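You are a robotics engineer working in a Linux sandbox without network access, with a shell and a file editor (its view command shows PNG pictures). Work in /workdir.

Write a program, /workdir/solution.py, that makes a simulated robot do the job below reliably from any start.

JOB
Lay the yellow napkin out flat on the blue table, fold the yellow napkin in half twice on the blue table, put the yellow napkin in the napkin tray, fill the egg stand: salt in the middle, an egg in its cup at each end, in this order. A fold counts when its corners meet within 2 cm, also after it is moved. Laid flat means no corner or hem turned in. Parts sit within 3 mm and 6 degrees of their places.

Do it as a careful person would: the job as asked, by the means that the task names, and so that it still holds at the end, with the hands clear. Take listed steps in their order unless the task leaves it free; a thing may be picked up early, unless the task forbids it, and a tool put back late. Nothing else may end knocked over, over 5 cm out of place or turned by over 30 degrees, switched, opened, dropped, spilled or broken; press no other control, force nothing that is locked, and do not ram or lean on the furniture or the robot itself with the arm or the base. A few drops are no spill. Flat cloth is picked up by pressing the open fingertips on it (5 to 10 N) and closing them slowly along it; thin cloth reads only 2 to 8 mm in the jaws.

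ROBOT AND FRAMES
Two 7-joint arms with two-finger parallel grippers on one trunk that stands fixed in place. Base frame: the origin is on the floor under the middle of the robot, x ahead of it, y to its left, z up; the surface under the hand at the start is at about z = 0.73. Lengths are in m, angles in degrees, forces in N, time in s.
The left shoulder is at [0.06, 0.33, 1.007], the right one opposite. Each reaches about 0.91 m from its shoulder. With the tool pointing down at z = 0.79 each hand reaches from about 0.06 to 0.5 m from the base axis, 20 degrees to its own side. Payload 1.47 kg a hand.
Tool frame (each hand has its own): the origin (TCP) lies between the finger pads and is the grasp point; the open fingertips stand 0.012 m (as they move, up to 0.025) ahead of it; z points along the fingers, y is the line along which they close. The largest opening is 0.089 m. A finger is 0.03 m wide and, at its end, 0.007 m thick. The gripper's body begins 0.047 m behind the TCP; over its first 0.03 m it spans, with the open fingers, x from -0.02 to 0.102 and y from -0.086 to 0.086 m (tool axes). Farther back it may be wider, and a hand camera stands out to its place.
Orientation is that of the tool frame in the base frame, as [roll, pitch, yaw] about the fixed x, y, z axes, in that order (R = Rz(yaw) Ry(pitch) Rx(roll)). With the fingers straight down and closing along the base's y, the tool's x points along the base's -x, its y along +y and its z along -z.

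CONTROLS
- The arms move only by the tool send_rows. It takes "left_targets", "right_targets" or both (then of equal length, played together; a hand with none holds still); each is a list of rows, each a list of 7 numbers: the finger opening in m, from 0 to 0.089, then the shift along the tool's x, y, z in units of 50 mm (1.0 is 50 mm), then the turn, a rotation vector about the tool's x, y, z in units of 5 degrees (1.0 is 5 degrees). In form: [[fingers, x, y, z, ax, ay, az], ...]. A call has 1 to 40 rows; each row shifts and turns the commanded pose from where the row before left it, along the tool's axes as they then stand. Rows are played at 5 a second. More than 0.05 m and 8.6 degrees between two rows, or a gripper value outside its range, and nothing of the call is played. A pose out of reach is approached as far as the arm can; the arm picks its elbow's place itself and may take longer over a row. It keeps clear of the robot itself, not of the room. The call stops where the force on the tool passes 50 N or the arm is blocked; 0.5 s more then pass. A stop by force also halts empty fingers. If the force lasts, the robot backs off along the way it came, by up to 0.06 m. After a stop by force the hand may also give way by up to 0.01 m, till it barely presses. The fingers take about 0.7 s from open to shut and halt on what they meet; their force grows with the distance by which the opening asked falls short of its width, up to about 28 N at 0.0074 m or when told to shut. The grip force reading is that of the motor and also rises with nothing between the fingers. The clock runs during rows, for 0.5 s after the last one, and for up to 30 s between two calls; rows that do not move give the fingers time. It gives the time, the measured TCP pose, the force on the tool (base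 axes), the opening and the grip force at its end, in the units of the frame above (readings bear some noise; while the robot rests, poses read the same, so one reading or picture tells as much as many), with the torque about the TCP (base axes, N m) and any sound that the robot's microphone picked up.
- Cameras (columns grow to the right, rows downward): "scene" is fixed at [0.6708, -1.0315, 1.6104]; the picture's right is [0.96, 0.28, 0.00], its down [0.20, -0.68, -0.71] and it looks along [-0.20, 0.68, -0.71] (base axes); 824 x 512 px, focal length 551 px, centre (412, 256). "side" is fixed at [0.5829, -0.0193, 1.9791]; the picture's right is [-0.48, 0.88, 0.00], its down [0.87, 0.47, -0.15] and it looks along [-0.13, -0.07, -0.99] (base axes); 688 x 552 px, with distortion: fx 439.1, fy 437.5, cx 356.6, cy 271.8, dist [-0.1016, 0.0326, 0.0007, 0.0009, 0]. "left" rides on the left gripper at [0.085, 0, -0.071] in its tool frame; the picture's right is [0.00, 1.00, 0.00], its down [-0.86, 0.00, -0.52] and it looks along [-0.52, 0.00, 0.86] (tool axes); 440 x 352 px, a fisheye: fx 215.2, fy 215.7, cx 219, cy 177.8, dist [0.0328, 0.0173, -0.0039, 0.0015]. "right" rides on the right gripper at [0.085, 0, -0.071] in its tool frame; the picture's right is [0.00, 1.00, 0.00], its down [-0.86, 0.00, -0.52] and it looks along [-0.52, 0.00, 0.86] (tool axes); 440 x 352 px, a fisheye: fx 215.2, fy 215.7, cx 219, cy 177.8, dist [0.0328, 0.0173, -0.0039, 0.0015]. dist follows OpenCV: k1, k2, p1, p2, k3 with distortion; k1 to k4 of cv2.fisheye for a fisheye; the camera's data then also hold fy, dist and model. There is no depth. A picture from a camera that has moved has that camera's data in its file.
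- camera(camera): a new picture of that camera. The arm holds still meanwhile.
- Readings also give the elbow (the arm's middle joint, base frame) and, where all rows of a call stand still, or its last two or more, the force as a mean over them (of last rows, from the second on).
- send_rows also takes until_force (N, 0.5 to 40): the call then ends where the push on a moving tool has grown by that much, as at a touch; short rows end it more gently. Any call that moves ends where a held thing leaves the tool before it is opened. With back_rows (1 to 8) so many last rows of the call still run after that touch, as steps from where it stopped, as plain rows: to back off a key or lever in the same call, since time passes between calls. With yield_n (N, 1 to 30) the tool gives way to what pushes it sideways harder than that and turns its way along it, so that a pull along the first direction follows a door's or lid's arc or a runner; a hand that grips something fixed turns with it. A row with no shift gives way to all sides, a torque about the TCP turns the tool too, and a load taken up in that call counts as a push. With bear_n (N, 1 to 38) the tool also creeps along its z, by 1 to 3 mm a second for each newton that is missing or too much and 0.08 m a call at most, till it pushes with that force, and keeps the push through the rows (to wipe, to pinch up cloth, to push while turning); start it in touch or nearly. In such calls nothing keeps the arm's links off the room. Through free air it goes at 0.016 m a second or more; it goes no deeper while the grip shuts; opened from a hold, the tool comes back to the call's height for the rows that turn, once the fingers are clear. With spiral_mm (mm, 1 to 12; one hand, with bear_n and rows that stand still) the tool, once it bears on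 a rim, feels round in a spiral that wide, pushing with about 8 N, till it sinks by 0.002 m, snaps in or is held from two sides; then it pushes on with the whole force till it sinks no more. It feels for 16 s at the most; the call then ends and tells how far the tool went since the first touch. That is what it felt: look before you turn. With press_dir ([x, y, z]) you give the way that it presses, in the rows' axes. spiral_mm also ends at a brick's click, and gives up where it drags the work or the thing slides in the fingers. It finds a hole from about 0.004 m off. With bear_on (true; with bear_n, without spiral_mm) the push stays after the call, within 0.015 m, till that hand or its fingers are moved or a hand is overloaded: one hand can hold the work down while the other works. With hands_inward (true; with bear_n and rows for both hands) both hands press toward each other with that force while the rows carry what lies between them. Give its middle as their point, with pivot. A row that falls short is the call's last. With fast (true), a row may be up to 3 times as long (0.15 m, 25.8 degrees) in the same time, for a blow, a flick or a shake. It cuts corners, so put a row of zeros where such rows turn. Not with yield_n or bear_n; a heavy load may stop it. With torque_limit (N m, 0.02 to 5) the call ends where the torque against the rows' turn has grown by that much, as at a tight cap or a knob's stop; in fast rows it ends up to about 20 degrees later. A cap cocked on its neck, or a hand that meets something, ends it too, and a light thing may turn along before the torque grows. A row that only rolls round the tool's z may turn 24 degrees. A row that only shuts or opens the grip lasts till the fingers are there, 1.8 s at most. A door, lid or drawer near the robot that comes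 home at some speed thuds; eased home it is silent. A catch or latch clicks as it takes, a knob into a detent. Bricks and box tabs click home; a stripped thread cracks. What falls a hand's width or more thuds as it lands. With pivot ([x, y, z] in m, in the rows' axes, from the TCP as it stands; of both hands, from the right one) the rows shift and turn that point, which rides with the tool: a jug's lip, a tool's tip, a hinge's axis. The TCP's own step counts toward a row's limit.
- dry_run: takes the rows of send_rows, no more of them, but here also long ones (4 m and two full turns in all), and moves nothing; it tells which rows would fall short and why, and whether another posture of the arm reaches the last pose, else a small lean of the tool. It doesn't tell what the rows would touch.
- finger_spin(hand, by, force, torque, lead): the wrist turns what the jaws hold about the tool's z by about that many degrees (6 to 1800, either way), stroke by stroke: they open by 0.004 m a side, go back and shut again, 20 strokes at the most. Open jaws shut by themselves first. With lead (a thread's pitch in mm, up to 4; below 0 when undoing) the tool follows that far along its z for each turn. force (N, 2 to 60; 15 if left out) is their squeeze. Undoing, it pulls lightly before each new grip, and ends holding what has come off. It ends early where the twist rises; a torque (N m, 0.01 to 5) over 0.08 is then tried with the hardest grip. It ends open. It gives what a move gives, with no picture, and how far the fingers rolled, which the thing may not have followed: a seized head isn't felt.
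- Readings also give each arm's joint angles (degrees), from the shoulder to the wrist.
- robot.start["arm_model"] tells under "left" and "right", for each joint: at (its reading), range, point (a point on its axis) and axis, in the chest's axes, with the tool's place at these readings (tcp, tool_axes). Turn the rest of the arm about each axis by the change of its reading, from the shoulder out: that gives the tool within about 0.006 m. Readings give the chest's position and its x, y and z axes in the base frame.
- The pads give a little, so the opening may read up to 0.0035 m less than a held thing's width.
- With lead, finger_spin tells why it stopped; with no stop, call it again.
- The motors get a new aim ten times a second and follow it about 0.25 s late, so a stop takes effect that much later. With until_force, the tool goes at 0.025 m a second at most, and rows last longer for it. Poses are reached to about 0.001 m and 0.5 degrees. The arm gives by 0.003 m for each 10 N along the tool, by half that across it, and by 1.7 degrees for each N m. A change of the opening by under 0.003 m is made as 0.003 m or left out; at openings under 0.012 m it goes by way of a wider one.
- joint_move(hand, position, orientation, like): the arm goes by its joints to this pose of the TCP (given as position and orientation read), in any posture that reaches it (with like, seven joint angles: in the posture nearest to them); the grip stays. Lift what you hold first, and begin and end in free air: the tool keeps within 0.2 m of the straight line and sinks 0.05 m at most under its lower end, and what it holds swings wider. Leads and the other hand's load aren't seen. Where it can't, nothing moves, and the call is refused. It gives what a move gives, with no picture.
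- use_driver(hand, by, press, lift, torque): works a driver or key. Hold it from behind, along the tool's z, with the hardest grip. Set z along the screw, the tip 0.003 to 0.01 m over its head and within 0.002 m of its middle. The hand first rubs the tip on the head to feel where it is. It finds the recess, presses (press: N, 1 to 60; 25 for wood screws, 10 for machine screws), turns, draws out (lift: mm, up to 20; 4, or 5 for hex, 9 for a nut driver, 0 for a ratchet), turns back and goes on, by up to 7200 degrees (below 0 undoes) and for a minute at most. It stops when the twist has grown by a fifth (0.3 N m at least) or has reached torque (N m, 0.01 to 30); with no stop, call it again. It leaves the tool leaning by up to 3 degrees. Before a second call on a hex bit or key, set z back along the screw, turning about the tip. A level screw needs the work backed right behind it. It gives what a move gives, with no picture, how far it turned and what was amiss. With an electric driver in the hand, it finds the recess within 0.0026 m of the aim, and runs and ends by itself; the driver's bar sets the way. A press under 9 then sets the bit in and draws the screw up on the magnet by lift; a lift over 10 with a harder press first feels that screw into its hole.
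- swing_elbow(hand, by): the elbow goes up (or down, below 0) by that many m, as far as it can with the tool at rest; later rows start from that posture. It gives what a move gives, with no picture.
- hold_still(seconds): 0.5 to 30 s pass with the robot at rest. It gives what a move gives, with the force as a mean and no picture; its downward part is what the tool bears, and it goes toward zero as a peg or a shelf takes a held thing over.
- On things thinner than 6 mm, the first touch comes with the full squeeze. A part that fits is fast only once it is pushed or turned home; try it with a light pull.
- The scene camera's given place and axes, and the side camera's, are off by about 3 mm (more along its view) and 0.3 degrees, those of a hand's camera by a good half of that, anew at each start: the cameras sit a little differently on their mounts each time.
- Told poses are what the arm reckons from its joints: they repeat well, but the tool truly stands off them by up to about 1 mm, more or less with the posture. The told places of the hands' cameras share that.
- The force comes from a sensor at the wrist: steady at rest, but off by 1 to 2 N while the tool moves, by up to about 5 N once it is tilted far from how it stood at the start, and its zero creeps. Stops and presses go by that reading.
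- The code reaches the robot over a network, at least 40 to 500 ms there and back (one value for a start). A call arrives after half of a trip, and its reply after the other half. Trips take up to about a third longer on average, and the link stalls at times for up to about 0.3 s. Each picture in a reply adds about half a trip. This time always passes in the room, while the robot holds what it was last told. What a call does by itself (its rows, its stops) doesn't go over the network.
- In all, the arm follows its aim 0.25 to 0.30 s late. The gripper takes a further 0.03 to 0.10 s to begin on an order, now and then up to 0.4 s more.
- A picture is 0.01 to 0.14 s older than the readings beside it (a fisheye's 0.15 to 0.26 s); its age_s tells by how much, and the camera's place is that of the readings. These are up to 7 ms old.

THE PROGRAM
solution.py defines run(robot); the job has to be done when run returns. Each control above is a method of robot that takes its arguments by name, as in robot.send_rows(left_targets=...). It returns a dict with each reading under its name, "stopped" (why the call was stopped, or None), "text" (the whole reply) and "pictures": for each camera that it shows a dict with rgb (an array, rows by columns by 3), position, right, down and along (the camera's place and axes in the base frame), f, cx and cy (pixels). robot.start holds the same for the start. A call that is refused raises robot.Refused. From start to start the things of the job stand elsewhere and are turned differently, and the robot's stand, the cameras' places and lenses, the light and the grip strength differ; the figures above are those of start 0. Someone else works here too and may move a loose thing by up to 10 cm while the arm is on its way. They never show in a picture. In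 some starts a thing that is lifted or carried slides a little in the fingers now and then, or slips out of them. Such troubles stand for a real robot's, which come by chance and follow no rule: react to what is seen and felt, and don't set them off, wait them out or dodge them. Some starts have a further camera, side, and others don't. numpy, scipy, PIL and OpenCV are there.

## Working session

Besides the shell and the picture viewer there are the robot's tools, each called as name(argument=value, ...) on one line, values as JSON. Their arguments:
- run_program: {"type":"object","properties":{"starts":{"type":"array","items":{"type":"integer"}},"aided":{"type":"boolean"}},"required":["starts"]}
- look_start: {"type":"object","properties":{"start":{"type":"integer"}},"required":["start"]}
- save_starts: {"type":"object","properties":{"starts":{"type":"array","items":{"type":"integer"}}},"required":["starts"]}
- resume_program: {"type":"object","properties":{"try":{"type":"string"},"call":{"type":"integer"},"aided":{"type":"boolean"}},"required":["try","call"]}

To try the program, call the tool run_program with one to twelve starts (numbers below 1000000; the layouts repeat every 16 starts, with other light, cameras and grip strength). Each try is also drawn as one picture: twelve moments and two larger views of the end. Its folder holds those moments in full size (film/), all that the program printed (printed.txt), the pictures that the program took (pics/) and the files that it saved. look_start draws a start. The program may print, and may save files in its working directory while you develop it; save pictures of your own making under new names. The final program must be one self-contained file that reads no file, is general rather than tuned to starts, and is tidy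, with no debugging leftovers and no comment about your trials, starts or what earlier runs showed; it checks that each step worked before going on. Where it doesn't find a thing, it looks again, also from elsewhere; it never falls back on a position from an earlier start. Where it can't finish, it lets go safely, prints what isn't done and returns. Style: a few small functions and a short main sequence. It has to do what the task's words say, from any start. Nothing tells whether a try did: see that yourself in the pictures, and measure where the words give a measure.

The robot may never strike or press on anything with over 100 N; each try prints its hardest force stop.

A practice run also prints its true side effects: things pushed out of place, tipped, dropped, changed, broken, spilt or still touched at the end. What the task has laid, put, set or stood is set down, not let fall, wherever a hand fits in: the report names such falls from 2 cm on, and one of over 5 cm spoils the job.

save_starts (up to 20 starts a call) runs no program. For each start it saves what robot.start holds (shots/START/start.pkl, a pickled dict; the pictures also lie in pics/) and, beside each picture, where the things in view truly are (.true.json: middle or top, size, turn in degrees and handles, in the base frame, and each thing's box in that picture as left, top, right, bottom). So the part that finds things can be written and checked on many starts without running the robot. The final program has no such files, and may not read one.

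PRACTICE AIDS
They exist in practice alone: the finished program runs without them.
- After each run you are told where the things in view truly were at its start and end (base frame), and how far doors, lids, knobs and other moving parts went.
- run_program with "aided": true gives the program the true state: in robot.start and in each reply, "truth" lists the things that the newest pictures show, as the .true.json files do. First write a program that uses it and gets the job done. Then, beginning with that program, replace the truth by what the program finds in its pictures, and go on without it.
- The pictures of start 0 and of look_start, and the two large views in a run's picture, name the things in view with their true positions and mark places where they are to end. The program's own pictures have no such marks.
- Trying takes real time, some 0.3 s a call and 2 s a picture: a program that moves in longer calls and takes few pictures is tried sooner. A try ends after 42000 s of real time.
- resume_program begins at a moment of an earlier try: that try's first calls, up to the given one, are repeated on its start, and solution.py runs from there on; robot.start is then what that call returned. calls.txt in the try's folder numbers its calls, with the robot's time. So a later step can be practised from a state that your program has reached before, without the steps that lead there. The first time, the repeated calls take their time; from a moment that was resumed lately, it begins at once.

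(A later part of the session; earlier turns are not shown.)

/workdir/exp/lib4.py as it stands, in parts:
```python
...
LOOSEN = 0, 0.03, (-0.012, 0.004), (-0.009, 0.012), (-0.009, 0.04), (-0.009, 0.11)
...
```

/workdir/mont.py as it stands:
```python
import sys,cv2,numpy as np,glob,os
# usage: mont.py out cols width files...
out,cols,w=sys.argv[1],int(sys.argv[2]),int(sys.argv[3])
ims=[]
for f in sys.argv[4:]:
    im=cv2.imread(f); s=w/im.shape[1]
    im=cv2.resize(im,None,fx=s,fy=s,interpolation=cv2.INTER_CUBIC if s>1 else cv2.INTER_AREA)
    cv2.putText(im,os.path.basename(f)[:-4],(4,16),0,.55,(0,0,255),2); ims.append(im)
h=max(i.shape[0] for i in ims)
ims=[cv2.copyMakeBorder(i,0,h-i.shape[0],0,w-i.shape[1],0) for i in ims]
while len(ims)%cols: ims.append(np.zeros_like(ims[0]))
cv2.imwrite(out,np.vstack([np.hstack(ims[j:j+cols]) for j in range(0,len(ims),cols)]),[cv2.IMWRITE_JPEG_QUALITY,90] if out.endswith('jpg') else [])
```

```bash
cd /workdir
cat src/c_vision.py src/d_things.py
```

```text
# ---------------------------------------------------------------- pictures

def project(pic, points):
    """Pixel (column, row) of base-frame points in a hand camera's fisheye picture."""
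    v = np.asarray(points, float) - pic['position']
    x, y, z = v @ pic['right'], v @ pic['down'], v @ pic['along']
    r = np.maximum(np.hypot(x, y), 1e-9)
    angle = np.arctan2(r, z)
    scale = angle * np.polyval([*pic['dist'][::-1], 1], angle ** 2) / r
    return np.stack([pic['cx'] + pic['f'] * scale * x, pic['cy'] + pic['fy'] * scale * y], -1) - 0.5


def log_colours(pic):
    r, g, b = np.log(cv2.GaussianBlur(pic['rgb'].astype(np.float32), (0, 0), 0.6) + 4).transpose(2, 0, 1)
    return np.dstack([r - g, g - b, g])


def table_hue(pic):
    """Redness and yellowness of the table, the bluest wide surface in a picture from well above it."""
    upper = log_colours(pic)[:210, 60:380].reshape(-1, 3)
    upper = upper[upper[:, 2] > np.log(55), :2]
    return np.median(upper[upper.sum(1) < np.percentile(upper.sum(1), 10) + 0.15], 0)


def tints(pic):
    """Per pixel, against the table's blue: redness, yellowness and brightness (log ratios)."""
    colours = log_colours(pic)
    upper = colours[:210, 60:380].reshape(-1, 3)
    off = np.abs(upper[:, :2] - pic['hue']).sum(1) + (upper[:, 2] < np.log(55))
    return colours - np.r_[pic['hue'], np.median(upper[off <= max(0.08, np.percentile(off, 3)), 2])].astype(np.float32)


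class Overhead:
    """A picture laid onto a level plane: rows run along x, columns along y."""

    def __init__(self, pic, centre, half, z=TABLE, cell=0.001):
        self.cell, self.origin, self.z, self.lens = cell, np.asarray(centre[:2]) - half, z, pic['position']
        self.pic = pic  # debug
        count = np.round(2 * np.broadcast_to(half, 2) / cell).astype(int)
        self.xy = self.origin + cell * np.moveaxis(np.indices(count), 0, -1)
        self.uv = project(pic, np.dstack([self.xy, np.full(count, z)])).astype(np.float32)
        self.red, self.yellow, self.light = cv2.remap(tints(pic), self.uv, None, cv2.INTER_LINEAR,
                                                      borderValue=(0, 0, -9)).transpose(2, 0, 1)

    def sample(self, image, xy):
        return ndimage.map_coordinates(image, np.moveaxis((xy - self.origin) / self.cell, -1, 0), order=1)

    def silhouette(self, points):
        """The polygon, counterclockwise, that a convex body covers in this view."""
        rays = points - self.lens
        flat = (self.lens + rays * (self.z - self.lens[2]) / rays[:, 2:])[:, :2]
        return flat[cv2.convexHull(flat.astype(np.float32), returnPoints=False)[:, 0]]

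    def covered(self, polygon, margin=0.0):
        mask = np.zeros(self.red.shape, np.uint8)
        cv2.fillPoly(mask, [np.round((polygon - self.origin) / self.cell).astype(np.int32)[:, ::-1]], 1)
        return morph(mask, cv2.MORPH_DILATE, round(margin / self.cell))


def disc(radius):
    return cv2.getStructuringElement(cv2.MORPH_ELLIPSE, (2 * radius + 1,) * 2)


def morph(mask, operation, radius):
    return cv2.morphologyEx(mask.astype(np.uint8), operation, disc(radius)) > 0


def napkin_mask(view):
    yellow = morph((view.yellow > 0.42) & (view.yellow > 1.6 * view.red) & (view.light > -1.2), cv2.MORPH_OPEN, 2)
    wood = morph((view.red > 0.33) & (view.yellow < 1.35 * view.red), cv2.MORPH_OPEN, 4)
    pale = (view.red + view.yellow > 0.25) & (view.light > -0.7) & ~morph(wood, cv2.MORPH_DILATE, 3)
    rim = view.red + view.yellow > 0.45 * cv2.dilate(view.red + view.yellow, disc(3))
    mask = morph(yellow | (pale & rim & morph(yellow, cv2.MORPH_DILATE, 16)), cv2.MORPH_CLOSE, 2)
    labels, count = ndimage.label(morph(mask, cv2.MORPH_OPEN, 1))
    if count == 0:
        return mask
    return ndimage.binary_fill_holes(labels == 1 + np.argmax(ndimage.sum(yellow, labels, range(1, count + 1))))


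def trace(view, mask):
    """The mask's outline in the base frame, counterclockwise, a point every millimetre."""
    ring = max(cv2.findContours(mask.astype(np.uint8), cv2.RETR_EXTERNAL, cv2.CHAIN_APPROX_NONE)[0], key=len)
    ring = ndimage.gaussian_filter1d(view.origin + view.cell * ring[:, 0, ::-1], 1.2, axis=0, mode='wrap')
    ring = ring if cv2.contourArea(ring.astype(np.float32), True) > 0 else ring[::-1]
    return resample(ring)


def resample(polygon, count=None):
    """Evenly spaced points round a polygon: so many, or one every millimetre."""
    closed = np.r_[polygon, polygon[:1]]
    way = np.r_[0, np.cumsum(np.linalg.norm(np.diff(closed, axis=0), axis=1))]
    stops = np.linspace(0, way[-1], count or max(3, round(way[-1] / 0.001)), endpoint=False)
    return np.stack([np.interp(stops, way, closed[:, k]) for k in (0, 1)], 1)


def cross(a, b):
    return a[..., 0] * b[..., 1] - a[..., 1] * b[..., 0]

# ---------------------------------------------------------------- finding the rigid things

BLOCKS = {'tray': (0.245, 0.245, 0.028), 'stand': (0.192, 0.068, 0.02), 'holder': (0.128, 0.056, 0.02)}
PROFILES = {                                              # (radius, height) from the foot up
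    'cup': [(0.018, 0), (0.018, 0.008), (0.009, 0.014), (0.009, 0.019), (0.019, 0.026), (0.0235, 0.035), (0.025, 0.047)],
    'salt': [(0.014, 0), (0.0155, 0.002), (0.0155, 0.048), (0.011, 0.052), (0.011, 0.061)],
    'egg': [(0.021 * np.sin(t) * (1 + 0.1 * np.cos(t)), 0.028 * (1 - np.cos(t))) for t in np.linspace(0, np.pi, 21)]}
RADIUS = {'cup': 0.025, 'egg': 0.021, 'salt': 0.0155}
WIDEST = {'cup': 0.047, 'egg': 0.028, 'salt': 0.049}      # height of the outline that is seen from above
WAIST = {'cup': 0.045, 'egg': 0.025, 'salt': 0.038}       # where the pads take a thing
LYING_TILT = {'cup': 80, 'egg': 92, 'salt': 90}
SEATS = {('holder', 'egg'): TABLE + 0.004, ('stand', 'salt'): TABLE + 0.0105,
         ('stand', 'cup'): TABLE + 0.0105, ('stand', 'egg'): TABLE + 0.035}
CIRCLE = np.array([heading(a) for a in range(0, 360, 4)])


def box(centre, size, yaw):
    a, b = heading(yaw) * size[0] / 2, heading(yaw + 90) * size[1] / 2
    return np.asarray(centre[:2]) + np.array([a + b, b - a, -a - b, a - b])


BODIES = {**{kind: np.array([at(r * way, z) for r, z in rings for way in CIRCLE[::3]]) for kind, rings in PROFILES.items()},
          **{kind: np.array([at(p, z) for p in box((0, 0), size, 0) for z in (0, size[2])]) for kind, size in BLOCKS.items()}}


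def height(kind):
    return BODIES[kind][:, 2].max()


class Thing:
    """A thing's kind and the place of its waist. A lying thing's yaw is the way in which its top lies."""

    def __init__(self, kind, xy, yaw=0.0, foot=TABLE, lying=False):
        self.kind, self.xy, self.yaw, self.foot, self.lying = kind, np.array(xy, float), yaw, foot, lying

    def axes(self):
        return turn(UP, self.yaw) @ turn((0, 1, 0), LYING_TILT[self.kind] if self.lying else 0)

    def waist(self):
        return at(self.xy, self.foot + (RADIUS[self.kind] if self.lying else WAIST.get(self.kind, 0)))

    def body(self):
        return (BODIES[self.kind] - UP * WAIST.get(self.kind, 0)) @ self.axes().T + self.waist()

    def top(self):
        return self.foot + (2 * RADIUS[self.kind] if self.lying else height(self.kind))

    def gap(self, points):
        """Distance of points on the table from this thing."""
        if self.kind in BLOCKS:
            return gap(box(self.xy, BLOCKS[self.kind], self.yaw), points)
        if self.lying:
            middle = self.xy + heading(self.yaw) * (height(self.kind) / 2 - WAIST[self.kind])
            return gap(box(middle, (height(self.kind), 2 * RADIUS[self.kind]), self.yaw), points)
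        return np.linalg.norm(points - self.xy, axis=-1) - RADIUS[self.kind]


def gap(polygon, points):
    """Distance of points from a convex counterclockwise polygon; below 0 inside it."""
    edges = np.roll(polygon, -1, 0) - polygon
    offsets = np.asarray(points)[..., None, :] - polygon
    share = np.clip((offsets * edges).sum(-1) / (edges ** 2).sum(-1), 0, 1)
    distance = np.linalg.norm(offsets - share[..., None] * edges, axis=-1).min(-1)
    return np.where((cross(edges, offsets) > 0).all(-1), -distance, distance)


def ramp(value, low, high):
    return np.clip((value - low) / (high - low), 0, 1)


def likeness(view, kind):
    """How much each place in the view has this kind's colour, from 0 to 1."""
    red, yellow, light = view.red, view.yellow, view.light
    brown = ramp(red, 0.1, 0.35) * ramp(yellow - 1.35 * red, 0.25, 0.05)
    pale = ramp(light, -0.55, -0.25) * ramp(red, 0.38, 0.28) * ramp(yellow, 0.45, 0.33)

    def with_gloss(blue):
        shine = cv2.morphologyEx(light, cv2.MORPH_TOPHAT, disc(5))
        return np.maximum(blue, ramp(shine, 0.15, 0.35) * ramp(red, 0.3, 0.2) * cv2.dilate(blue, disc(7)))
    return {'tray': lambda: brown * ramp(light, -1.6, -1.1) * ramp(yellow - red, -0.15, 0),
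            'stand': lambda: brown * ramp(light, -0.1, -0.45),
            'egg': lambda: ramp(red, 0.2, 0.36) * ramp(yellow - red, 0.22, 0.1) * ramp(light, -0.65, -0.35),
            'holder': lambda: ramp(yellow, 0.04, 0.17) * ramp(light, -1.1, -0.8) * ramp(yellow - red, 0.25, 0.15),
            'salt': lambda: pale * ramp(red + yellow, 0.05, 0.2),
            'cup': lambda: with_gloss(ramp(-yellow, 0.03, 0.2) * ramp(light, -2.2, -1.7) * ramp(light, 0.1, -0.2))}[kind]()


def spot(view, colour, kind, allowed):
    """How well a patch of this colour has the kind's size and shape at best, and the thing at that place in the view."""
    shrink = lambda image: cv2.resize(image.astype(np.float32), None, fx=0.25, fy=0.25, interpolation=cv2.INTER_AREA)
    xy, colour, allowed = shrink(view.xy), shrink(colour), shrink(allowed) > 0.5
    half = int(max(BLOCKS.get(kind, [0.05])) * 0.71 / (4 * view.cell)) + 4
    offsets = 4 * view.cell * (np.moveaxis(np.indices((2 * half + 1,) * 2), 0, -1) - half)
    choices = []
    for yaw in range(0, {'tray': 90, 'stand': 180, 'holder': 180}.get(kind, 1), 5):
        distance = Thing(kind, (0, 0), yaw).gap(offsets)
        inside, around = distance < 0, (distance > 0.006) & (distance < 0.016)
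        score = allowed * cv2.filter2D(colour, -1, inside / inside.sum() - 0.6 * around / around.sum(), borderType=cv2.BORDER_CONSTANT)
        choices.append((score.max(), Thing(kind, xy.reshape(-1, 2)[score.argmax()], yaw)))
    return best(choices)


def climb(merit, start, steps):
    """The highest merit near these values, and the values that give it."""
    count = len(start)
    result = optimize.minimize(lambda v: -merit(start + v * steps), np.zeros(count), method='Nelder-Mead', options=dict(
        initial_simplex=np.r_[np.zeros((1, count)), np.eye(count)] - 0.25, xatol=0.03, fatol=1e-3))
    return -result.fun, start + result.x * steps


def normals(ring):
    along = np.roll(ring, -1, 0) - np.roll(ring, 1, 0)
    return along[:, ::-1] * [1, -1] / np.linalg.norm(along, axis=1, keepdims=True)


def refine(view, colour, thing):
    """The thing shifted and turned till its silhouette lies on the colour's border, with the contrast there."""
    def placed(pose):
        return Thing(thing.kind, pose[:2], pose[2], thing.foot, thing.lying)

    def contrast(pose):
        ring = resample(view.silhouette(placed(pose).body()), 120)
        steps = normals(ring) * depth * np.array([0.3, 0.65, 1])[:, None, None]
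        return np.mean(view.sample(colour, ring - steps) - view.sample(colour, ring + steps))
    pose = np.r_[thing.xy, thing.yaw]
    for depth in (0.009, 0.003):
        merit, pose = climb(contrast, pose, depth * np.array([0.5, 0.5, 400]))
    return merit, placed(pose)


def settle(view, colour, rough, others):
    """Turns a place in the view into one on the table, or in a hole of the holder or the stand."""
    def standing_on(foot):
        shift = (view.lens[:2] - rough.xy) * (foot + 0.6 * height(rough.kind) - view.z) / (view.lens[2] - view.z)
        return Thing(rough.kind, rough.xy + shift, rough.yaw, foot)
    seats = [(hole, SEATS[block.kind, rough.kind]) for block in others if (block.kind, rough.kind) in SEATS for hole in holes(block)]
    foot = next((foot for hole, foot in seats if np.linalg.norm(standing_on(foot).xy - hole) < 0.018), TABLE)
    return refine(view, colour, standing_on(foot))[1]


def holes(block):
    return [block.xy + offset * heading(block.yaw % 180) for offset in {'holder': (-0.037, 0.037), 'stand': (0, -0.064, 0.064)}[block.kind]]


def find(view, kinds, allowed, known=()):
    """Finds these kinds one after the other, each in what the earlier ones leave unexplained."""
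    found = list(known)
    napkin = morph(napkin_mask(view), cv2.MORPH_DILATE, 3)
    for kind in kinds:
        colour = likeness(view, kind) * ~napkin
        rest = colour.copy()
        for other in found:
            if (other.kind, kind) not in SEATS and not ({kind, other.kind} == {'egg', 'cup'} and other.foot > TABLE):
                rest[view.covered(view.silhouette(other.body()), 0.003)] = 0
        match, thing = spot(view, rest, kind, allowed)
        if match > (0.2 if kind == 'stand' else 0.3):
            found.append(settle(view, rest if kind == 'salt' else colour, thing, found))
    return found[len(known):]


def colour_planes(view):
    return np.stack([2 * view.red, 2 * view.yellow, view.light])


def fit_outline(view, ring, pose):
    """Lays a closed outline onto the view's edges; gives how much of it lies on them, and its x, y and yaw."""
    ring, outward = ring @ [1, 1j], normals(ring) @ [1, 1j]
    grid = np.mgrid[-1:1:13j, -1:1:13j, -1:1:7j].reshape(3, -1).T
    for blur, reach, swing in ((0.002, 0.014, 45), (0.001, 0.004, 12), (0.0007, 0.0015, 4)):
        size = blur / view.cell
        slopes = sum(way * size * ndimage.gaussian_filter(colour_planes(view), (0, size, size), order) for way, order in ((1, (0, 1, 0)), (1j, (0, 0, 1))))
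        slopes *= ~morph(view.light < -3.5, cv2.MORPH_DILATE, round(3 * size) + 3)
        poses = pose + grid * (reach, reach, swing)
        spin = np.exp(1j * np.radians(poses[:, 2:]))
        cells = np.round(((poses[:, :2] - view.origin) @ [[1], [1j]] + spin * ring) / view.cell)
        across = (slopes[:, cells.real.astype(int), cells.imag.astype(int)] / (spin * outward)).real
        merit = np.tanh(np.linalg.norm(across, axis=0) / 0.14).mean(1)
        pose = poses[merit.argmax()]
    return merit.max(), pose


def fit_circle(pic, xy, z, radius):
    """How clearly a level circle shows near this place, and its centre."""
    view = Overhead(pic, xy, 0.06, z, 0.0005)
    merit, pose = fit_outline(view, radius * CIRCLE, np.r_[xy, 0])
    rings = (radius + np.arange(-0.004, 0.003, 0.0005))[:, None, None] * CIRCLE
    sharpness = lambda centre: sum((np.diff(view.sample(plane, centre + rings).mean(1)) ** 2).sum() for plane in colour_planes(view))
    return merit, climb(sharpness, pose[:2], 0.0015)[1]


def fit_from_above(pic, rough, floor):
    """The thing fitted closely, standing where it was seen or lying on this floor, with the merit of the fit."""
    kind, lowered = rough.kind, height(rough.kind) / 2 - WAIST[rough.kind]
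    merit, centre = fit_circle(pic, rough.xy, rough.foot + WIDEST[kind], RADIUS[kind])
    choices = [(merit + 0.06, Thing(kind, centre, foot=rough.foot))]
    view = Overhead(pic, rough.xy, 0.06, floor + RADIUS[kind] + 0.002, 0.0005)
    side = np.array(PROFILES[kind])[:, ::-1] - (height(kind) / 2, 0)
    for yaw in range(0, 360, 90):
        merit, pose = fit_outline(view, resample(np.r_[side * (1, -1), side[::-1]], 90), np.r_[rough.xy, yaw])
        choices.append((merit, Thing(kind, pose[:2] - lowered * heading(pose[2]), pose[2], floor, lying=True)))
    return best(choices)


def table_edges(pic):
    """The x of the table's front edge and the y of its left edge."""
    view = Overhead(pic, (0.5, 0.1), np.array([0.35, 0.5]), cell=0.002)
    blue = morph((np.abs(view.red + view.yellow) < 0.16) & (view.light > -0.8), cv2.MORPH_OPEN, 7)
    blue |= morph(napkin_mask(view), cv2.MORPH_DILATE, 1)
    labels, count = ndimage.label(blue)
    if count == 0:
        raise Failed('the blue table is not in view')
    table = labels == np.bincount(labels[blue]).argmax()
    front = np.percentile(table.argmax(0)[table.any(0)], 40)
    left = np.percentile((table.shape[1] - 1 - table[:, ::-1].argmax(1))[table.any(1)], 80)
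    return view.origin + view.cell * np.array([front + 3, left])
```

```bash
cd /workdir && cat src/e_place.py; cat dev/z_stand.py; cat x.sh build.sh dev/show.sh
```

```text
# ---------------------------------------------------------------- the table and what stands on it

SMALL = ['stand', 'holder', 'egg', 'egg', 'cup', 'cup', 'salt']
CLEAR = 0.865                                             # TCP height that passes over everything


def eye(xy, height, yaw):
    """The pose from which a hand's camera sees a place clear of its own fingers."""
    return at(xy + heading(yaw) * (0.085 - 0.27 * height), TABLE + height - 0.071), down(yaw), OPEN


class Table:
    """The table's front and left edges, and the rigid things on it."""

    def __init__(self, arms):
        arms.travel({h: ((0.33, 0.27 * SIDE[h], 1.08), down(0), OPEN) for h in HANDS})
        self.front, self.left = table_edges(arms.picture('left'))
        self.things = []
        self.survey(arms, {'left': SMALL, 'right': ['tray']})

    def spot(self, from_front, from_left):
        return np.array([self.front + from_front, self.left - from_left])

    def all(self, kind):
        return [t for t in self.things if t.kind == kind]

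    def one(self, kind):
        return self.all(kind)[0]

    def on_top(self, xy):
        return (xy[..., 0] > self.front - 0.005) & (xy[..., 0] < self.front + 0.55) & (np.abs(self.left - 0.51 - xy[..., 1]) < 0.5)

    def survey(self, arms, wanted):
        """Finds the kinds wanted of each hand's camera, from further places if need be."""
        middles = {'left': self.spot(0.18, 0.23), 'right': self.spot(0.23, 0.76)}
        for shift, yaw in (((0, 0), 0), ((0.02, 0), 90), ((-0.04, 0.08), 45), ((0.04, 0.14), 135)):
            arms.travel({h: eye(middles[h] + np.multiply(shift, (1, -SIDE[h])), 0.4, yaw * SIDE[h]) for h in wanted})
            for hand, kinds in wanted.items():
                view = Overhead(arms.picture(hand), middles[hand], 0.34)
                self.things = [t for t in self.things if t.kind not in kinds]
                self.things += find(view, kinds, self.on_top(view.xy), self.things)
            wanted = {h: kinds for h, kinds in wanted.items() if any(len(self.all(k)) < kinds.count(k) for k in kinds)}
            if not wanted:
                return
        raise Failed('not everything was found on the table')

    def room(self, xy, skip=None):
        """Free table around these places."""
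        return np.min([t.gap(xy) for t in self.things if t is not skip], 0)

    def leeway(self, points, skip=()):
        """How near these points in space come to the things, or to the cabinet at the table's left end."""
        beside = lambda t: np.abs(t.gap(points[:, :2]) + 0.003) - 0.003 if t.kind == 'tray' else t.gap(points[:, :2])
        gaps = [np.maximum(beside(t), points[:, 2] - t.top()) for t in self.things if t not in skip]
        return np.min([*gaps, np.maximum(self.left - points[:, 1], points[:, 2] - 0.9)])

    def floor(self, xy, margin, skip=()):
        """The height of what lies under these places, or within the margin of them."""
        return np.max([np.where(t.gap(xy) < margin, t.top(), TABLE) for t in self.things if t not in skip], 0)


class Patch:
    """A square of table for the napkin, with its own axes: away from the robot, and to the left."""

    def __init__(self, centre, yaw):
        self.centre, self.yaw = np.asarray(centre), yaw
        self.away, self.left = heading(yaw), heading(yaw + 90)
        self.corners = box(centre, (CLOTH, CLOTH), yaw)

    def point(self, away, left):
        return self.centre + away * self.away + left * self.left


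def choose_patch(table):
    """The best place for the open napkin between the things that have to stay."""
    centres = table.spot(0, 0) + np.mgrid[0.175:0.28:0.01, -0.58:-0.36:0.005].reshape(2, -1).T
    fixed = np.concatenate([resample(box(t.xy, BLOCKS[t.kind], t.yaw), 40) for t in table.things if t.kind in BLOCKS])
    loose = np.array([t.xy for t in table.things if t.kind not in BLOCKS])
    choices = []
    for yaw in range(-16, 17, 4):
        outside = lambda points: np.abs((points - centres[:, None]) @ np.c_[heading(yaw), heading(yaw + 90)]).max(-1) - CLOTH / 2
        depth = box((0, 0), (CLOTH, CLOTH), yaw)[:, 0].max()
        room, edge = outside(fixed).min(1), centres[:, 0] - depth - table.front
        merit = (np.minimum(room, 0.02) + 0.2 * np.minimum(room, 0.05) + np.minimum(edge, 0.02) - 0.0002 * abs(yaw)
                 - 0.002 * (outside(loose) < 0.06).sum(1) - 0.15 * np.maximum(0, centres[:, 0] + depth - 0.68))
        choices.append((merit.max(), Patch(centres[merit.argmax()], yaw)))
    return best(choices)[1]


# ---------------------------------------------------------------- moving cups, eggs and salt

DEPTH = {'cup': 0.009, 'egg': 0.018, 'salt': 0.017}       # of a thing's waist ahead of the TCP
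SQUEEZE = 0.006
RIMS = {'salt': (TABLE + 0.02, 0.0165), 'cup': (TABLE + 0.02, 0.019), 'egg': (TABLE + 0.0575, 0.025)}     # of what takes each
PROBES = np.array([(0, 0, 0), (1.6, 0, 0), (-1.6, 0, 0), (0, 1.4, 0), (0, -1.4, 0), (3.2, 0, 0), (-3.2, 0, 0)]) / 1000


def rise(arms):
    return {'left': (at(arms.position('left'), max(CLEAR, arms.position('left')[2])),)}


def look_down(arms, xy, yaw=180):
    """A picture from the left camera, right above this place."""
    p = at(xy + 0.085 * heading(yaw), CLEAR)
    arms.travel(rise(arms), {'left': (p, reaching('left', p, yaw), 0.02)}, {})
    return arms.picture('left')


def find_rim(arms, table, kind, index, yaw=180):
    """The middle of the hole or cup in the stand that is to take this kind; looks for the stand anew if it is not there."""
    for attempt in range(3):
        stand = table.one('stand')
        hole = holes(stand)[index]
        merit, centre = fit_circle(look_down(arms, hole, yaw), hole, *RIMS[kind])
        log('rim', kind, index, merit, (centre - hole) * 1000)
        if merit > 0.68:
            stand.xy += centre - hole
            return centre
        table.survey(arms, {'left': SMALL})
    raise Failed(f'the place for the {kind} in the egg stand is not to be seen')


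def calibrate(arms, table):
    """Finds how the left camera sits on its mount: its error turns with the hand, the stand does not."""
    first, second = (find_rim(arms, table, 'salt', 0, yaw) for yaw in (90, 270))
    if np.linalg.norm(second - first) < 0.014:
        arms.lens_offset['left'] += down(90).T @ at(second - first, 0) / 2
    log('lens', arms.lens_offset['left'] * 1000)


def locate(arms, table, thing):
    """Fits a thing closely from right above it, following it if it has moved; False if it is not seen."""
    others = [t for t in table.things if t is not thing]
    for attempt in range(4):
        aim, pic = thing.xy, look_down(arms, thing.xy)
        view = Overhead(pic, aim, 0.2, thing.waist()[2])
        rough = find(view, [thing.kind], table.on_top(view.xy) & (np.linalg.norm(view.xy - aim, axis=-1) < 0.15), others)
        if not rough:
            return False
        merit, found = fit_from_above(pic, rough[0], table.floor(rough[0].xy, 0, [t for t in table.things if t.kind in RADIUS]))
        note_things(arms, view, [found], merit)
        vars(thing).update(vars(found))
        if np.linalg.norm(thing.xy - aim) < 0.009:
            return merit > 0.5
    return False


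def still_there(arms, thing):
    view = Overhead(arms.picture('left'), thing.xy, 0.09, thing.waist()[2])
    contrast, seen = refine(view, likeness(view, thing.kind), thing)
    log('still', contrast, (seen.xy - thing.xy) * 1000)
    return contrast > 0.15 and np.linalg.norm(seen.xy - thing.xy) < 0.008


def grasp_pose(thing, yaw, lean=0):
    """The left hand's pose for a thing, leaning over its top by so much if it lies."""
    axes = reaching('left', thing.waist() + UP * 0.02, yaw) @ turn((0, 1, 0), -lean)
    return thing.waist() + axes @ (0.006 * (lean > 0 and thing.kind == 'egg'), 0, -DEPTH[thing.kind]), axes


def grasp_yaw(table, thing, skip=None):
    """The yaw at which the left hand has the most room at a thing."""
    beneath = [t for t in table.things if t is skip or t.gap(thing.xy) < 0]

    def merit(yaw):
        p, axes = grasp_pose(thing, yaw)
        return min(0.02, table.leeway(hand_points(p, axes, 2 * RADIUS[thing.kind] + 0.022), beneath)) - 0.05 * abs(axes[2, 1]) - 2e-5 * abs(yaw - 135)
    return max([yaw for yaw in thing.yaw % 180 + np.array([0, 180]) if yaw < 325] if thing.lying else range(30, 271, 15), key=merit)


class Hold:
    """A thing in the left hand, and the hand's pose in that thing's own axes."""

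    def __init__(self, arms, thing):
        hand = arms.axes('left')
        offset = hand.T @ (arms.position('left') - thing.waist()) * (1, 0, 1)
        self.arms, self.thing, self.axes = arms, thing, thing.axes().T @ hand
        self.offset, self.body = self.axes @ offset, (thing.body() - thing.waist()) @ hand - offset

    def pose(self, goal):
        return goal.waist() + goal.axes() @ self.offset, goal.axes() @ self.axes

    def firm(self):
        return abs(self.arms.width('left') - 2 * RADIUS[self.thing.kind]) < SQUEEZE - 0.0017


def release(arms, thing):
    """Lets a thing slide out of the fingers before they open wide and rise."""
    arms.move({'left': (None, None, arms.width('left') + 0.003), 'rows': 2}, {'rows': 4},
              {'left': (None, None, 2 * RADIUS[thing.kind] + 0.015)}, {'rows': 2},
              {'left': (arms.position('left') + UP * 0.03,), 'step': 0.015}, rise(arms))


def hover(arms, thing, p, axes):
    arms.move({'left': (at(p, CLEAR), axes)},
              {'left': (at(p, max(0.82, thing.top() + 0.035)), None, 2 * RADIUS[thing.kind] + 0.022)}, {'rows': 2})


def grasp(arms, thing, p, axes):
    """Comes down round a thing and takes it; None if the fingers meet something on the way or do not hold it."""
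    arms.move({'left': (p, axes)}, {'rows': 1}, step=0.005, until_force=6)
    if arms.position('left')[2] < p[2] + (0.02 if thing.lying else 0.005):
        arms.move({'left': (None, None, 2 * RADIUS[thing.kind] - SQUEEZE)})
        hold = Hold(arms, thing)
        log('picked', thing.kind, arms.width('left'), arms.state['left_grasp_force'], arms.position('left') - p)
        if hold.firm():
            return hold
    release(arms, thing)


def pick(arms, table, thing, lean=0):
    """Looks closely and takes a thing; None if that fails."""
    for attempt in range(3):
        if not locate(arms, table, thing):
            return None
        yaw = (thing.yaw + 180) % 360 if lean and thing.lying else grasp_yaw(table, thing)
        pose = grasp_pose(thing, yaw, lean * thing.lying)
        hover(arms, thing, *pose)
        if still_there(arms, thing):
            thing.yaw = thing.yaw if thing.lying else yaw
            return grasp(arms, thing, *pose)


def carry(arms, table, hold, goal):
    """Takes what is held to just above the goal, no higher than the things on the way demand."""
    start, end = (pack('left', *pose, arms.grip['left']) for pose in ((arms.position('left'), arms.axes('left')), hold.pose(goal)))
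    poses = [unpack(v) for v in np.linspace(start, end, 6 + int(np.linalg.norm((end - start)[:3]) / 0.02))]
    bodies = [np.r_[p + hold.body @ axes.T, hand_points(p, axes, opening)] for p, axes, opening in poses]
    lifts = [(table.floor(body[:, :2], 0.012, [hold.thing]) + 0.008 - body[:, 2]).max() for body in bodies]
    lifts = ndimage.maximum_filter1d(np.maximum(lifts, 0.008), 3)
    arms.move(*({'left': (p + UP * lift, axes)} for (p, axes, _), lift in zip(poses, lifts)), step=0.025)


def lower(arms, hold, goal, shift):
    """Lowers what is held till it touches; gives how high above the goal that was."""
    p, axes = hold.pose(goal)
    p = p + axes @ shift
    arms.move({'left': (at(p, arms.position('left')[2] + 0.003 * shift.any()), axes)}, {'rows': 1})
    arms.move({'left': (p - UP * 0.012,)}, step=0.0025, until_force=3)
    log('lower', goal.kind, shift * 1000, (arms.position('left') - p) * 1000, arms.width('left'))
    return arms.position('left')[2] - p[2]


def put(arms, table, hold, goal):
    """Sets down what is held. If it does not go into its hole, after some feeling about, it is set aside instead."""
    snug = goal.foot > TABLE and goal.kind != 'egg'
    slack, high = 0.005 if snug else 0.018, np.inf
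    carry(arms, table, hold, goal)
    for shift in PROBES if snug else PROBES[:1]:
        if hold.firm() and high > slack:
            high = lower(arms, hold, goal, shift)
    held = hold.firm()
    if held and goal.foot > TABLE and not -0.006 < high < slack:
        put(arms, table, hold, spare_place(table, hold.thing))
        return False
    if held:
        vars(hold.thing).update(vars(goal))
    release(arms, goal)
    return held


def free_spot(table, merit):
    """The place on the table that the left hand reaches with the most merit."""
    grid = np.mgrid[table.front + 0.04:0.68:0.01, table.left - 0.55:table.left - 0.06:0.01].reshape(2, -1).T
    return grid[np.argmax(merit(grid) + in_reach('left', np.c_[grid, np.full(len(grid), 0.78)], down(0)))]


def spare_place(table, thing, patch=None):
    """Somewhere to leave a thing as it is: a standing egg in its holder, the rest on free table outside the patch."""
    if thing.kind == 'egg' and not thing.lying:
        hole = max(holes(table.one('holder')), key=lambda xy: min(t.gap(xy) for t in table.all('egg') if t is not thing))
        place = Thing('egg', hole, foot=SEATS['holder', 'egg'])
    else:
        def merit(xy):
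            room = np.minimum(table.room(xy, thing), gap(patch.corners, xy) - 0.03 if patch else 1)
            return np.minimum(room, 0.06) - 0.01 * np.linalg.norm(xy - thing.xy, axis=1)
        place = Thing(thing.kind, free_spot(table, merit), thing.yaw, lying=thing.lying)
    if not place.lying:
        place.yaw = grasp_yaw(table, place, thing)
    return place


def clear_patch(arms, table, patch):
    """Sets aside what stands in the napkin's way."""
    for attempt in range(10):
        thing = next((t for t in table.things if t.kind in RADIUS and t.foot == TABLE and gap(patch.corners, t.xy) < 0.06), None)
        if thing is None:
            return
        hold = pick(arms, table, thing)
        if hold:
            put(arms, table, hold, spare_place(table, thing, patch))
        table.survey(arms, {'left': SMALL})
    raise Failed('the table is not clear for the napkin')


def bench(table, thing):
    """A place with room for the hand to lean both ways over a thing that lies with its top away from the robot."""
    def merit(xy):
        room = np.min([table.room(xy + (x, y), thing) for x in np.linspace(-0.1, 0.1, 5) for y in (-0.04, 0, 0.04)], 0)
        reached = in_reach('left', np.c_[xy + (0.01, 0), np.full(len(xy), 0.77)], down(180) @ turn((0, 1, 0), -30))
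        room = np.minimum(room, xy[:, 0] - table.front - 0.04)
        return np.minimum(room, 0.04) - 0.02 * np.linalg.norm(xy - thing.xy, axis=1) + reached * (xy[:, 1] < table.left - 0.11)
    return free_spot(table, merit)


def take_upright(arms, table, thing):
    """Takes a thing so that it can be set upright. One that lies is laid on free table and taken with a leaning hand."""
    hold = pick(arms, table, thing)
    if hold and thing.lying:
        hold = put(arms, table, hold, Thing(thing.kind, bench(table, thing), lying=True)) and pick(arms, table, thing, lean=30)
        if hold and thing.kind != 'egg':
            hold = put(arms, table, hold, Thing(thing.kind, thing.xy)) and pick(arms, table, thing)
    return hold


def sits(arms, kind, rim):
    """Whether a thing of this kind shows at this place in the stand, and whether it sits squarely there."""
    pic, z = look_down(arms, rim), SEATS['stand', kind] + WIDEST[kind]
    view = Overhead(pic, rim, 0.04, z)
    merit, centre = fit_circle(pic, rim, z, RADIUS[kind])
    there = view.sample(likeness(view, kind), rim + 0.7 * RADIUS[kind] * CIRCLE).mean() > 0.35
    log('sits', kind, there, merit, (centre - rim) * 1000, seated(arms))
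    return there, there and merit > 0.8 and np.linalg.norm(centre - rim) < 0.003


def lift_out(arms, table, egg):
    """Takes a leaning egg from its cup, with the fingertips above the rim, and leaves it on free table."""
    p, axes = grasp_pose(egg, egg.yaw)
    hover(arms, egg, p, axes)
    hold = grasp(arms, egg, p + UP * 0.0075, axes)
    if not hold:
        raise Failed('an egg leans in its cup')
    put(arms, table, hold, Thing('egg', bench(table, egg), egg.yaw))


def seat(arms, table, kind, index):
    """Brings a thing of this kind to its place in the stand and looks at whether it sits there."""
    rim, stand = find_rim(arms, table, kind, index), table.one('stand')
    choose = max if index == 2 else min
    thing = choose(table.all(kind), key=lambda t: np.linalg.norm(t.xy - holes(stand)[1]))
    hold = take_upright(arms, table, thing)
    if not hold:
        return False
    put(arms, table, hold, Thing(kind, rim, stand.yaw % 180 - 90 * thing.lying, SEATS['stand', kind]))
    there, square = sits(arms, kind, rim)
    if there:
        vars(thing).update(vars(Thing(kind, rim, stand.yaw % 180 + 90, SEATS['stand', kind])))
    if there and not square and kind == 'egg':
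        lift_out(arms, table, thing)
    return square


def fill_stand(arms, table):
    arms.travel({'right': aside('right', (0, table.left - 0.4))})
    table.survey(arms, {'left': SMALL})
    for kind, index in (('salt', 0), ('cup', 1), ('cup', 2), ('egg', 1), ('egg', 2)):
        for attempt in range(5):
            done = seat(arms, table, kind, index)
            log('SEAT', kind, index, done, seated(arms))
            if done:
                break
            table.survey(arms, {'left': [kind] * SMALL.count(kind)})
        else:
            raise Failed(f'the {kind} is not in its place in the egg stand')


def run(robot):
    arms = Arms(robot)
    ARMS.append(arms)
    try:
        table = Table(arms)
        calibrate(arms, table)
        patch = choose_patch(table)
        clear_patch(arms, table, patch)
        fill_stand(arms, table)
    except Exception:
        import traceback
        log(*traceback.format_exc().split('\n')[-6:])
cat src/[a-y]_*.py "$@" > solution.py; python3 -c "import solution"
cd /workdir; cat src/[a-z]_*.py > solution.py; python3 -c "import solution"
# sheet of napkin views and peeks of one run folder
rm -f v/b.png
rm -f v/a.png; python3 mont.py v/a.png 5 384 $1/nap_* 2>/dev/null; python3 mont.py v/b.png 5 384 $(ls $1/peek_* $1/shot_* 2>/dev/null | sort -t_ -k3); python3 -c "
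import cv2,numpy as np
cv2.imwrite('v/m.jpg',np.vstack([i for i in map(cv2.imread,('v/a.png','v/b.png')) if i is not None]))"
```

```bash
cd /workdir && ls runs | tail -40 && grep -v -E 'CANNOT|joints|UNW' runs/029_start12/log.txt | cut -c1-330; nproc; free -g; python3 -c "import mujoco" 
```

```text
010_start11
010_start14
010_start17
010_start21
010_start23
010_start3
010_start4
010_start5
010_start6
010_start9
011_start17
012_start17
013_start17
014_start0
014_start1
014_start10
014_start12
014_start14
014_start2
014_start3
014_start4
014_start5
014_start7
014_start8
014_start9
015_start12
016_start12
017_start12
018_start12
019_start12
020_start12
021_start12
022_start12
023_start12
024_start12
025_start12
026_start12
027_start12
028_start12
029_start12
 106.9 view 1 1.000 [0.332, 0.323, 0.326, 0.338] [8.0, 2.0, 4.0, 4.0] own=[[0.75, 0.144, 0.742], [0.752, -0.188, 0.738], [0.428, -0.199, 0.736], [0.422, 0.13, 0.731]] top=0.753 open=0.94
 115.7 TRUTH slid apart 471 own=[[0.757, 0.159, 0.742], [0.765, -0.173, 0.738], [0.442, -0.191, 0.736], [0.431, 0.135, 0.731]] top=0.744 open=0.95
 118.2 view 2 0.999 [0.33, 0.325, 0.33, 0.333] [7.0, 1.0, 1.0, 2.0] own=[[0.757, 0.159, 0.742], [0.765, -0.173, 0.738], [0.442, -0.191, 0.736], [0.431, 0.135, 0.731]] top=0.744 open=0.95
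 118.2 FOLD True [0.7318, -0.0052]
 128.3 pinch {'bite': 0.032, 'slow': True} [('l', [0.456, 0.127], 273, [0.0, 0.0]), ('r', [0.47, -0.173], -267, [0.0, 0.0])] [0.0017, 0.0021] [0.0017, 0.0021]
 132.4 TRUTH laid apart 333 own=[[0.756, 0.159, 0.742], [0.767, -0.174, 0.737], [0.735, -0.168, 0.745], [0.728, 0.155, 0.743]] top=0.759 open=0.48
 136.6 TRUTH released apart 332 own=[[0.76, 0.159, 0.741], [0.768, -0.173, 0.737], [0.756, -0.169, 0.743], [0.739, 0.158, 0.734]] top=0.761 open=0.49
 138.9 view 6 0.507 [0.336, 0.157, 0.334, 0.173] [0.0, 12.0, 1.0, 2.0] own=[[0.76, 0.159, 0.741], [0.768, -0.173, 0.737], [0.756, -0.169, 0.743], [0.739, 0.158, 0.734]] top=0.761 open=0.49
 150.1 TRUTH slid apart 332 own=[[0.651, 0.18, 0.741], [0.656, -0.15, 0.737], [0.646, -0.146, 0.743], [0.628, 0.181, 0.734]] top=0.744 open=0.5
 153.0 view 7 0.510 [0.338, 0.154, 0.331, 0.176] [7.0, 1.0, 1.0, 4.0] own=[[0.651, 0.18, 0.741], [0.656, -0.15, 0.737], [0.646, -0.146, 0.743], [0.628, 0.181, 0.734]] top=0.744 open=0.5
 166.5 TRUTH ironed apart 336 own=[[0.66, 0.18, 0.74], [0.662, -0.152, 0.733], [0.667, -0.143, 0.741], [0.636, 0.183, 0.733]] top=0.745 open=0.5
 168.6 view 12 0.518 [0.336, 0.158, 0.338, 0.175] [4.0, 1.0, 2.0, 1.0] own=[[0.66, 0.18, 0.74], [0.662, -0.152, 0.733], [0.667, -0.143, 0.741], [0.636, 0.183, 0.733]] top=0.745 open=0.5
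 168.6 FOLD True [0.6439, -0.1179]
 181.9 pinch {'bite': 0.032, 'slow': True} [('l', [0.642, 0.15], 182, [0.0, 0.0])] [0.0048] [0.0023]
 185.6 TRUTH laid apart 42 own=[[0.657, -0.117, 0.755], [0.665, -0.149, 0.731], [0.67, -0.142, 0.736], [0.64, -0.118, 0.745]] top=0.766 open=0.25
 189.3 TRUTH released apart 31 own=[[0.652, -0.135, 0.74], [0.664, -0.149, 0.731], [0.67, -0.142, 0.735], [0.641, -0.133, 0.74]] top=0.766 open=0.25
 191.8 view 16 0.256 [0.162, 0.163, 0.171, 0.171] [1.0, 5.0, 2.0, 3.0] own=[[0.652, -0.135, 0.74], [0.664, -0.149, 0.731], [0.67, -0.142, 0.735], [0.641, -0.133, 0.74]] top=0.766 open=0.25
 205.0 TRUTH ironed apart 37 own=[[0.652, -0.18, 0.739], [0.664, -0.171, 0.731], [0.669, -0.165, 0.735], [0.634, -0.176, 0.742]] top=0.766 open=0.25
 207.3 view 19 0.255 [0.163, 0.164, 0.17, 0.17] [1.0, 7.0, 1.0, 5.0] own=[[0.652, -0.18, 0.739], [0.664, -0.171, 0.731], [0.669, -0.165, 0.735], [0.634, -0.176, 0.742]] top=0.766 open=0.25
 226.5 pinch {'bite': 0.032, 'slow': True} [('r', [0.588, -0.066], -276, [0.0, 0.0])] [0.0076] [0.0063]
 226.5 TRUTH gathered apart 49 own=[[0.627, -0.174, 0.736], [0.664, -0.168, 0.736], [0.646, -0.158, 0.732], [0.615, -0.169, 0.742]] top=0.779 open=0.22
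 228.7 TRUTH up apart 126 own=[[0.607, -0.172, 0.798], [0.673, -0.094, 0.733], [0.589, -0.162, 0.769], [0.602, -0.166, 0.808]] top=0.861 open=0.15
 232.6 TRUTH carried apart 253 own=[[0.668, -0.437, 0.763], [0.657, -0.186, 0.731], [0.636, -0.393, 0.737], [0.664, -0.428, 0.771]] top=0.83 open=0.18
 241.2 SHORT {'right': [-0.002, 0.0, -0.018]} []
 243.8 TRUTH stowed apart 251 own=[[0.703, -0.434, 0.741], [0.658, -0.187, 0.73], [0.693, -0.421, 0.737], [0.682, -0.422, 0.748]] top=0.774 open=0.26
 246.7 view 23 0.282 [0.179, 0.266, 0.15, 0.199] [4.0, 45.0, 12.0, 21.0] own=[[0.703, -0.434, 0.741], [0.658, -0.187, 0.73], [0.693, -0.421, 0.737], [0.682, -0.422, 0.748]] top=0.774 open=0.26
2
               total        used        free      shared  buff/cache   available
Mem:               3           0           3           0           0           3
Swap:              0           0           0
```

```bash
cd /workdir && python3 -c "import mujoco; print(mujoco.__version__)" 2>&1 | tail -1; ls runs/029_start12; python3 mont.py v/a.png 4 480 runs/029_start12/nap_06.png runs/029_start12/nap_07.png runs/029_start12/shot_08* runs/029_start12/shot_09* runs/029_start12/peek_03* runs/029_start12/peek_04* runs/029_start12/peek_05* runs/029_start12/nap_12.png; grep -v -E 'CANNOT|joints|UNW' runs/014_start0/log.txt | tail -32 | cut -c1-260
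```

```text
3.10.0
calls.txt
film
film.png
log.txt
nap_01.png
nap_02.png
nap_06.png
nap_07.png
nap_12.png
nap_16.png
nap_19.png
nap_23.png
peek_03_lift.png
peek_04_laid.png
peek_05_open.png
peek_13_lift.png
peek_14_laid.png
peek_15_open.png
peek_20_lift.png
pics
printed.txt
shot_08_before.png
shot_09_before.png
shot_10_ironed.png
shot_11_ironed.png
shot_17_before.png
shot_18_ironed.png
shot_21_up.png
shot_22_ironed.png
solution.py
 137.0 stretched 0.096 [-0.2, 1.3, -0.2] [-0.1, -1.5, -0.5] [0.0024, 0.0015] own=[[0.242, -0.316, 1.114], [0.241, -0.285, 0.8], [0.236, -0.163, 0.739], [0.266, -0.191, 0.929]] top=1.114 open=0.1
 152.4 view 11 0.489 [0.332, 0.188, 0.327, 0.197] [7.0, 47.0, 6.0, 59.0] own=[[0.677, -0.325, 0.731], [0.387, -0.28, 0.73], [0.325, -0.176, 0.731], [0.492, -0.227, 0.732]] top=0.765 open=0.47
 152.4 BAR 2.755  83 0.256 [0.02, 1.0] flip [1.0, 0.5]
 159.1 SHORT {'left': [-0.003, 0.049, 0.023], 'right': [-0.001, -0.001, -0.0]} ['left hand out of reach, approached as far as the arm can: row 7 (row 7: the arm would meet the other arm; short by 0.054 m and 13.0 degrees)']
 160.7 SHORT {'left': [0.0, 0.0, -0.036], 'right': [0.0, -0.0, -0.028]} ['left hand out of reach, approached as far as the arm can: row 3 (row 3: the arm would meet the other arm; short by 0.009 m and 0.0 degrees)']
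 163.4 view 12 0.489 [0.328, 0.187, 0.33, 0.197] [8.0, 45.0, 6.0, 59.0] own=[[0.677, -0.325, 0.731], [0.387, -0.28, 0.73], [0.325, -0.176, 0.731], [0.492, -0.227, 0.732]] top=0.765 open=0.47
 163.4 BAR 1.796  56 0.188 [1.0, 0.0] flip [0.3, 0.9]
 168.8 SHORT {'left': [0.008, 0.054, 0.034], 'right': [-0.006, 0.009, 0.021]} ['left hand out of reach, approached as far as the arm can: row 9 (row 9: joint 1 at its end (1 is at the shoulder); short by 0.029 m and 16.0 degrees)']
 174.3 view 13 0.488 [0.331, 0.187, 0.329, 0.197] [7.0, 47.0, 6.0, 59.0] own=[[0.677, -0.325, 0.731], [0.387, -0.28, 0.73], [0.325, -0.176, 0.731], [0.492, -0.227, 0.732]] top=0.765 open=0.47
 174.3 BAR 1.179  84 0.230 [0.0, 0.0] flip [0.1, 1.0]
 183.7 SHORT {'left': [-0.003, 0.162, 0.076], 'right': [-0.07, 0.041, 0.081]} ['left hand out of reach, approached as far as the arm can: row 3 (row 3: joint 1, 7 at its end (1 is at the shoulder); short by 0.005 m and 0.0 degrees)']
 187.9 view 14 0.488 [0.332, 0.189, 0.326, 0.193] [7.0, 48.0, 7.0, 55.0] own=[[0.677, -0.325, 0.731], [0.387, -0.28, 0.73], [0.325, -0.176, 0.731], [0.492, -0.227, 0.732]] top=0.765 open=0.47
 187.9 BAR 0.637  60 0.201 [0.0, 0.0] flip [0.9, 1.0]
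 212.8 SHORT {'left': [0.01, 0.115, 0.068], 'right': [-0.025, 0.028, 0.062]} ['left hand out of reach, approached as far as the arm can: row 9 (row 9: joint 1, 7 at its end (1 is at the shoulder); short by 0.023 m and 2.0 degrees)']
 218.6 view 15 0.488 [0.33, 0.188, 0.329, 0.198] [8.0, 47.0, 6.0, 59.0] own=[[0.677, -0.325, 0.731], [0.387, -0.28, 0.73], [0.325, -0.176, 0.731], [0.492, -0.227, 0.732]] top=0.765 open=0.47
 218.6 BAR 1.198  85 0.243 [0.0, 1.0] flip [1.0, 1.0]
 229.7 pinch {'bite': 0.032, 'sweep': 0.05, 'skim': 0.003} [('l', [0.417, -0.275], 178, [0.17, 0.0]), ('r', [0.659, -0.297], -174, [0.0, 0.0])] [0.002, 0.0024] [0.002, 0.0024]
 239.2 STOP stopped in row 5 (left hand): the force on the tool changed by as much as was asked
 239.2 stretched 0.256 [0.1, -0.7, -0.5] [0.3, 0.2, -0.1] [0.002, 0.0024] own=[[0.241, -0.332, 1.047], [0.226, -0.022, 1.045], [0.239, -0.001, 0.735], [0.253, -0.327, 0.738]] top=1.058 open=0.06
 254.7 view 19 1.015 [0.336, 0.331, 0.33, 0.334] [2.0, 5.0, 2.0, 8.0] own=[[0.618, -0.328, 0.74], [0.606, -0.018, 0.746], [0.288, 0.002, 0.731], [0.288, -0.332, 0.733]] top=0.746 open=0.96
 254.7 FOLD
 264.6 pinch {'bite': 0.032, 'sweep': 0.05, 'skim': 0.003} [('l', [0.318, -0.015], 270, [0.0, 0.0]), ('r', [0.318, -0.321], -270, [0.0, 0.0])] [0.002, 0.0024] [0.002, 0.0024]
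 278.6 view 23 0.518 [0.342, 0.166, 0.338, 0.165] [3.0, 7.0, 2.0, 4.0] own=[[0.644, -0.324, 0.739], [0.618, -0.006, 0.742], [0.608, 0.002, 0.745], [0.613, -0.311, 0.745]] top=0.745 open=0.49
 278.6 TURN_ROUND
 289.8 pinch {'bite': 0.024, 'sweep': 0, 'skim': 0.004} [('l', [0.479, -0.019], 94, [0.0, 0.0]), ('r', [0.5, -0.331], -266, [0.0, 0.0])] [0.0024, 0.0024] [0.0024, 0.002]
 307.3 view 27 0.544 [0.176, 0.336, 0.172, 0.343] [11.0, 1.0, 1.0, 0.0] own=[[0.617, -0.085, 0.739], [0.294, -0.09, 0.745], [0.284, -0.109, 0.745], [0.6, -0.133, 0.745]] top=0.745 open=0.51
 307.3 FOLD
 317.1 pinch {'bite': 0.032, 'sweep': 0.05, 'skim': 0.012} [('l', [0.31, -0.097], 273, [0.0, 0.0]), ('r', [0.319, -0.243], -267, [0.0, 0.0])] [0.002, 0.0028] [0.002, 0.0028]
 331.5 view 31 0.265 [0.163, 0.181, 0.163, 0.176] [3.0, 3.0, 6.0, 5.0] own=[[0.615, -0.084, 0.736], [0.602, -0.089, 0.738], [0.609, -0.112, 0.749], [0.614, -0.11, 0.742]] top=0.75 open=0.27
 331.5 STOW
 344.3 pinch {'bite': 0.032, 'sweep': 0, 'skim': 0.004} [('r', [0.491, -0.173], -90, [0.0, 0.0])] [0.0032] [0.0028]
 361.4 view 35 0.264 [0.169, 0.162, 0.188, 0.168] [0.0, 8.0, 4.0, 18.0] own=[[0.503, -0.446, 0.737], [0.498, -0.448, 0.74], [0.504, -0.471, 0.753], [0.517, -0.476, 0.75]] top=0.766 open=0.25
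```

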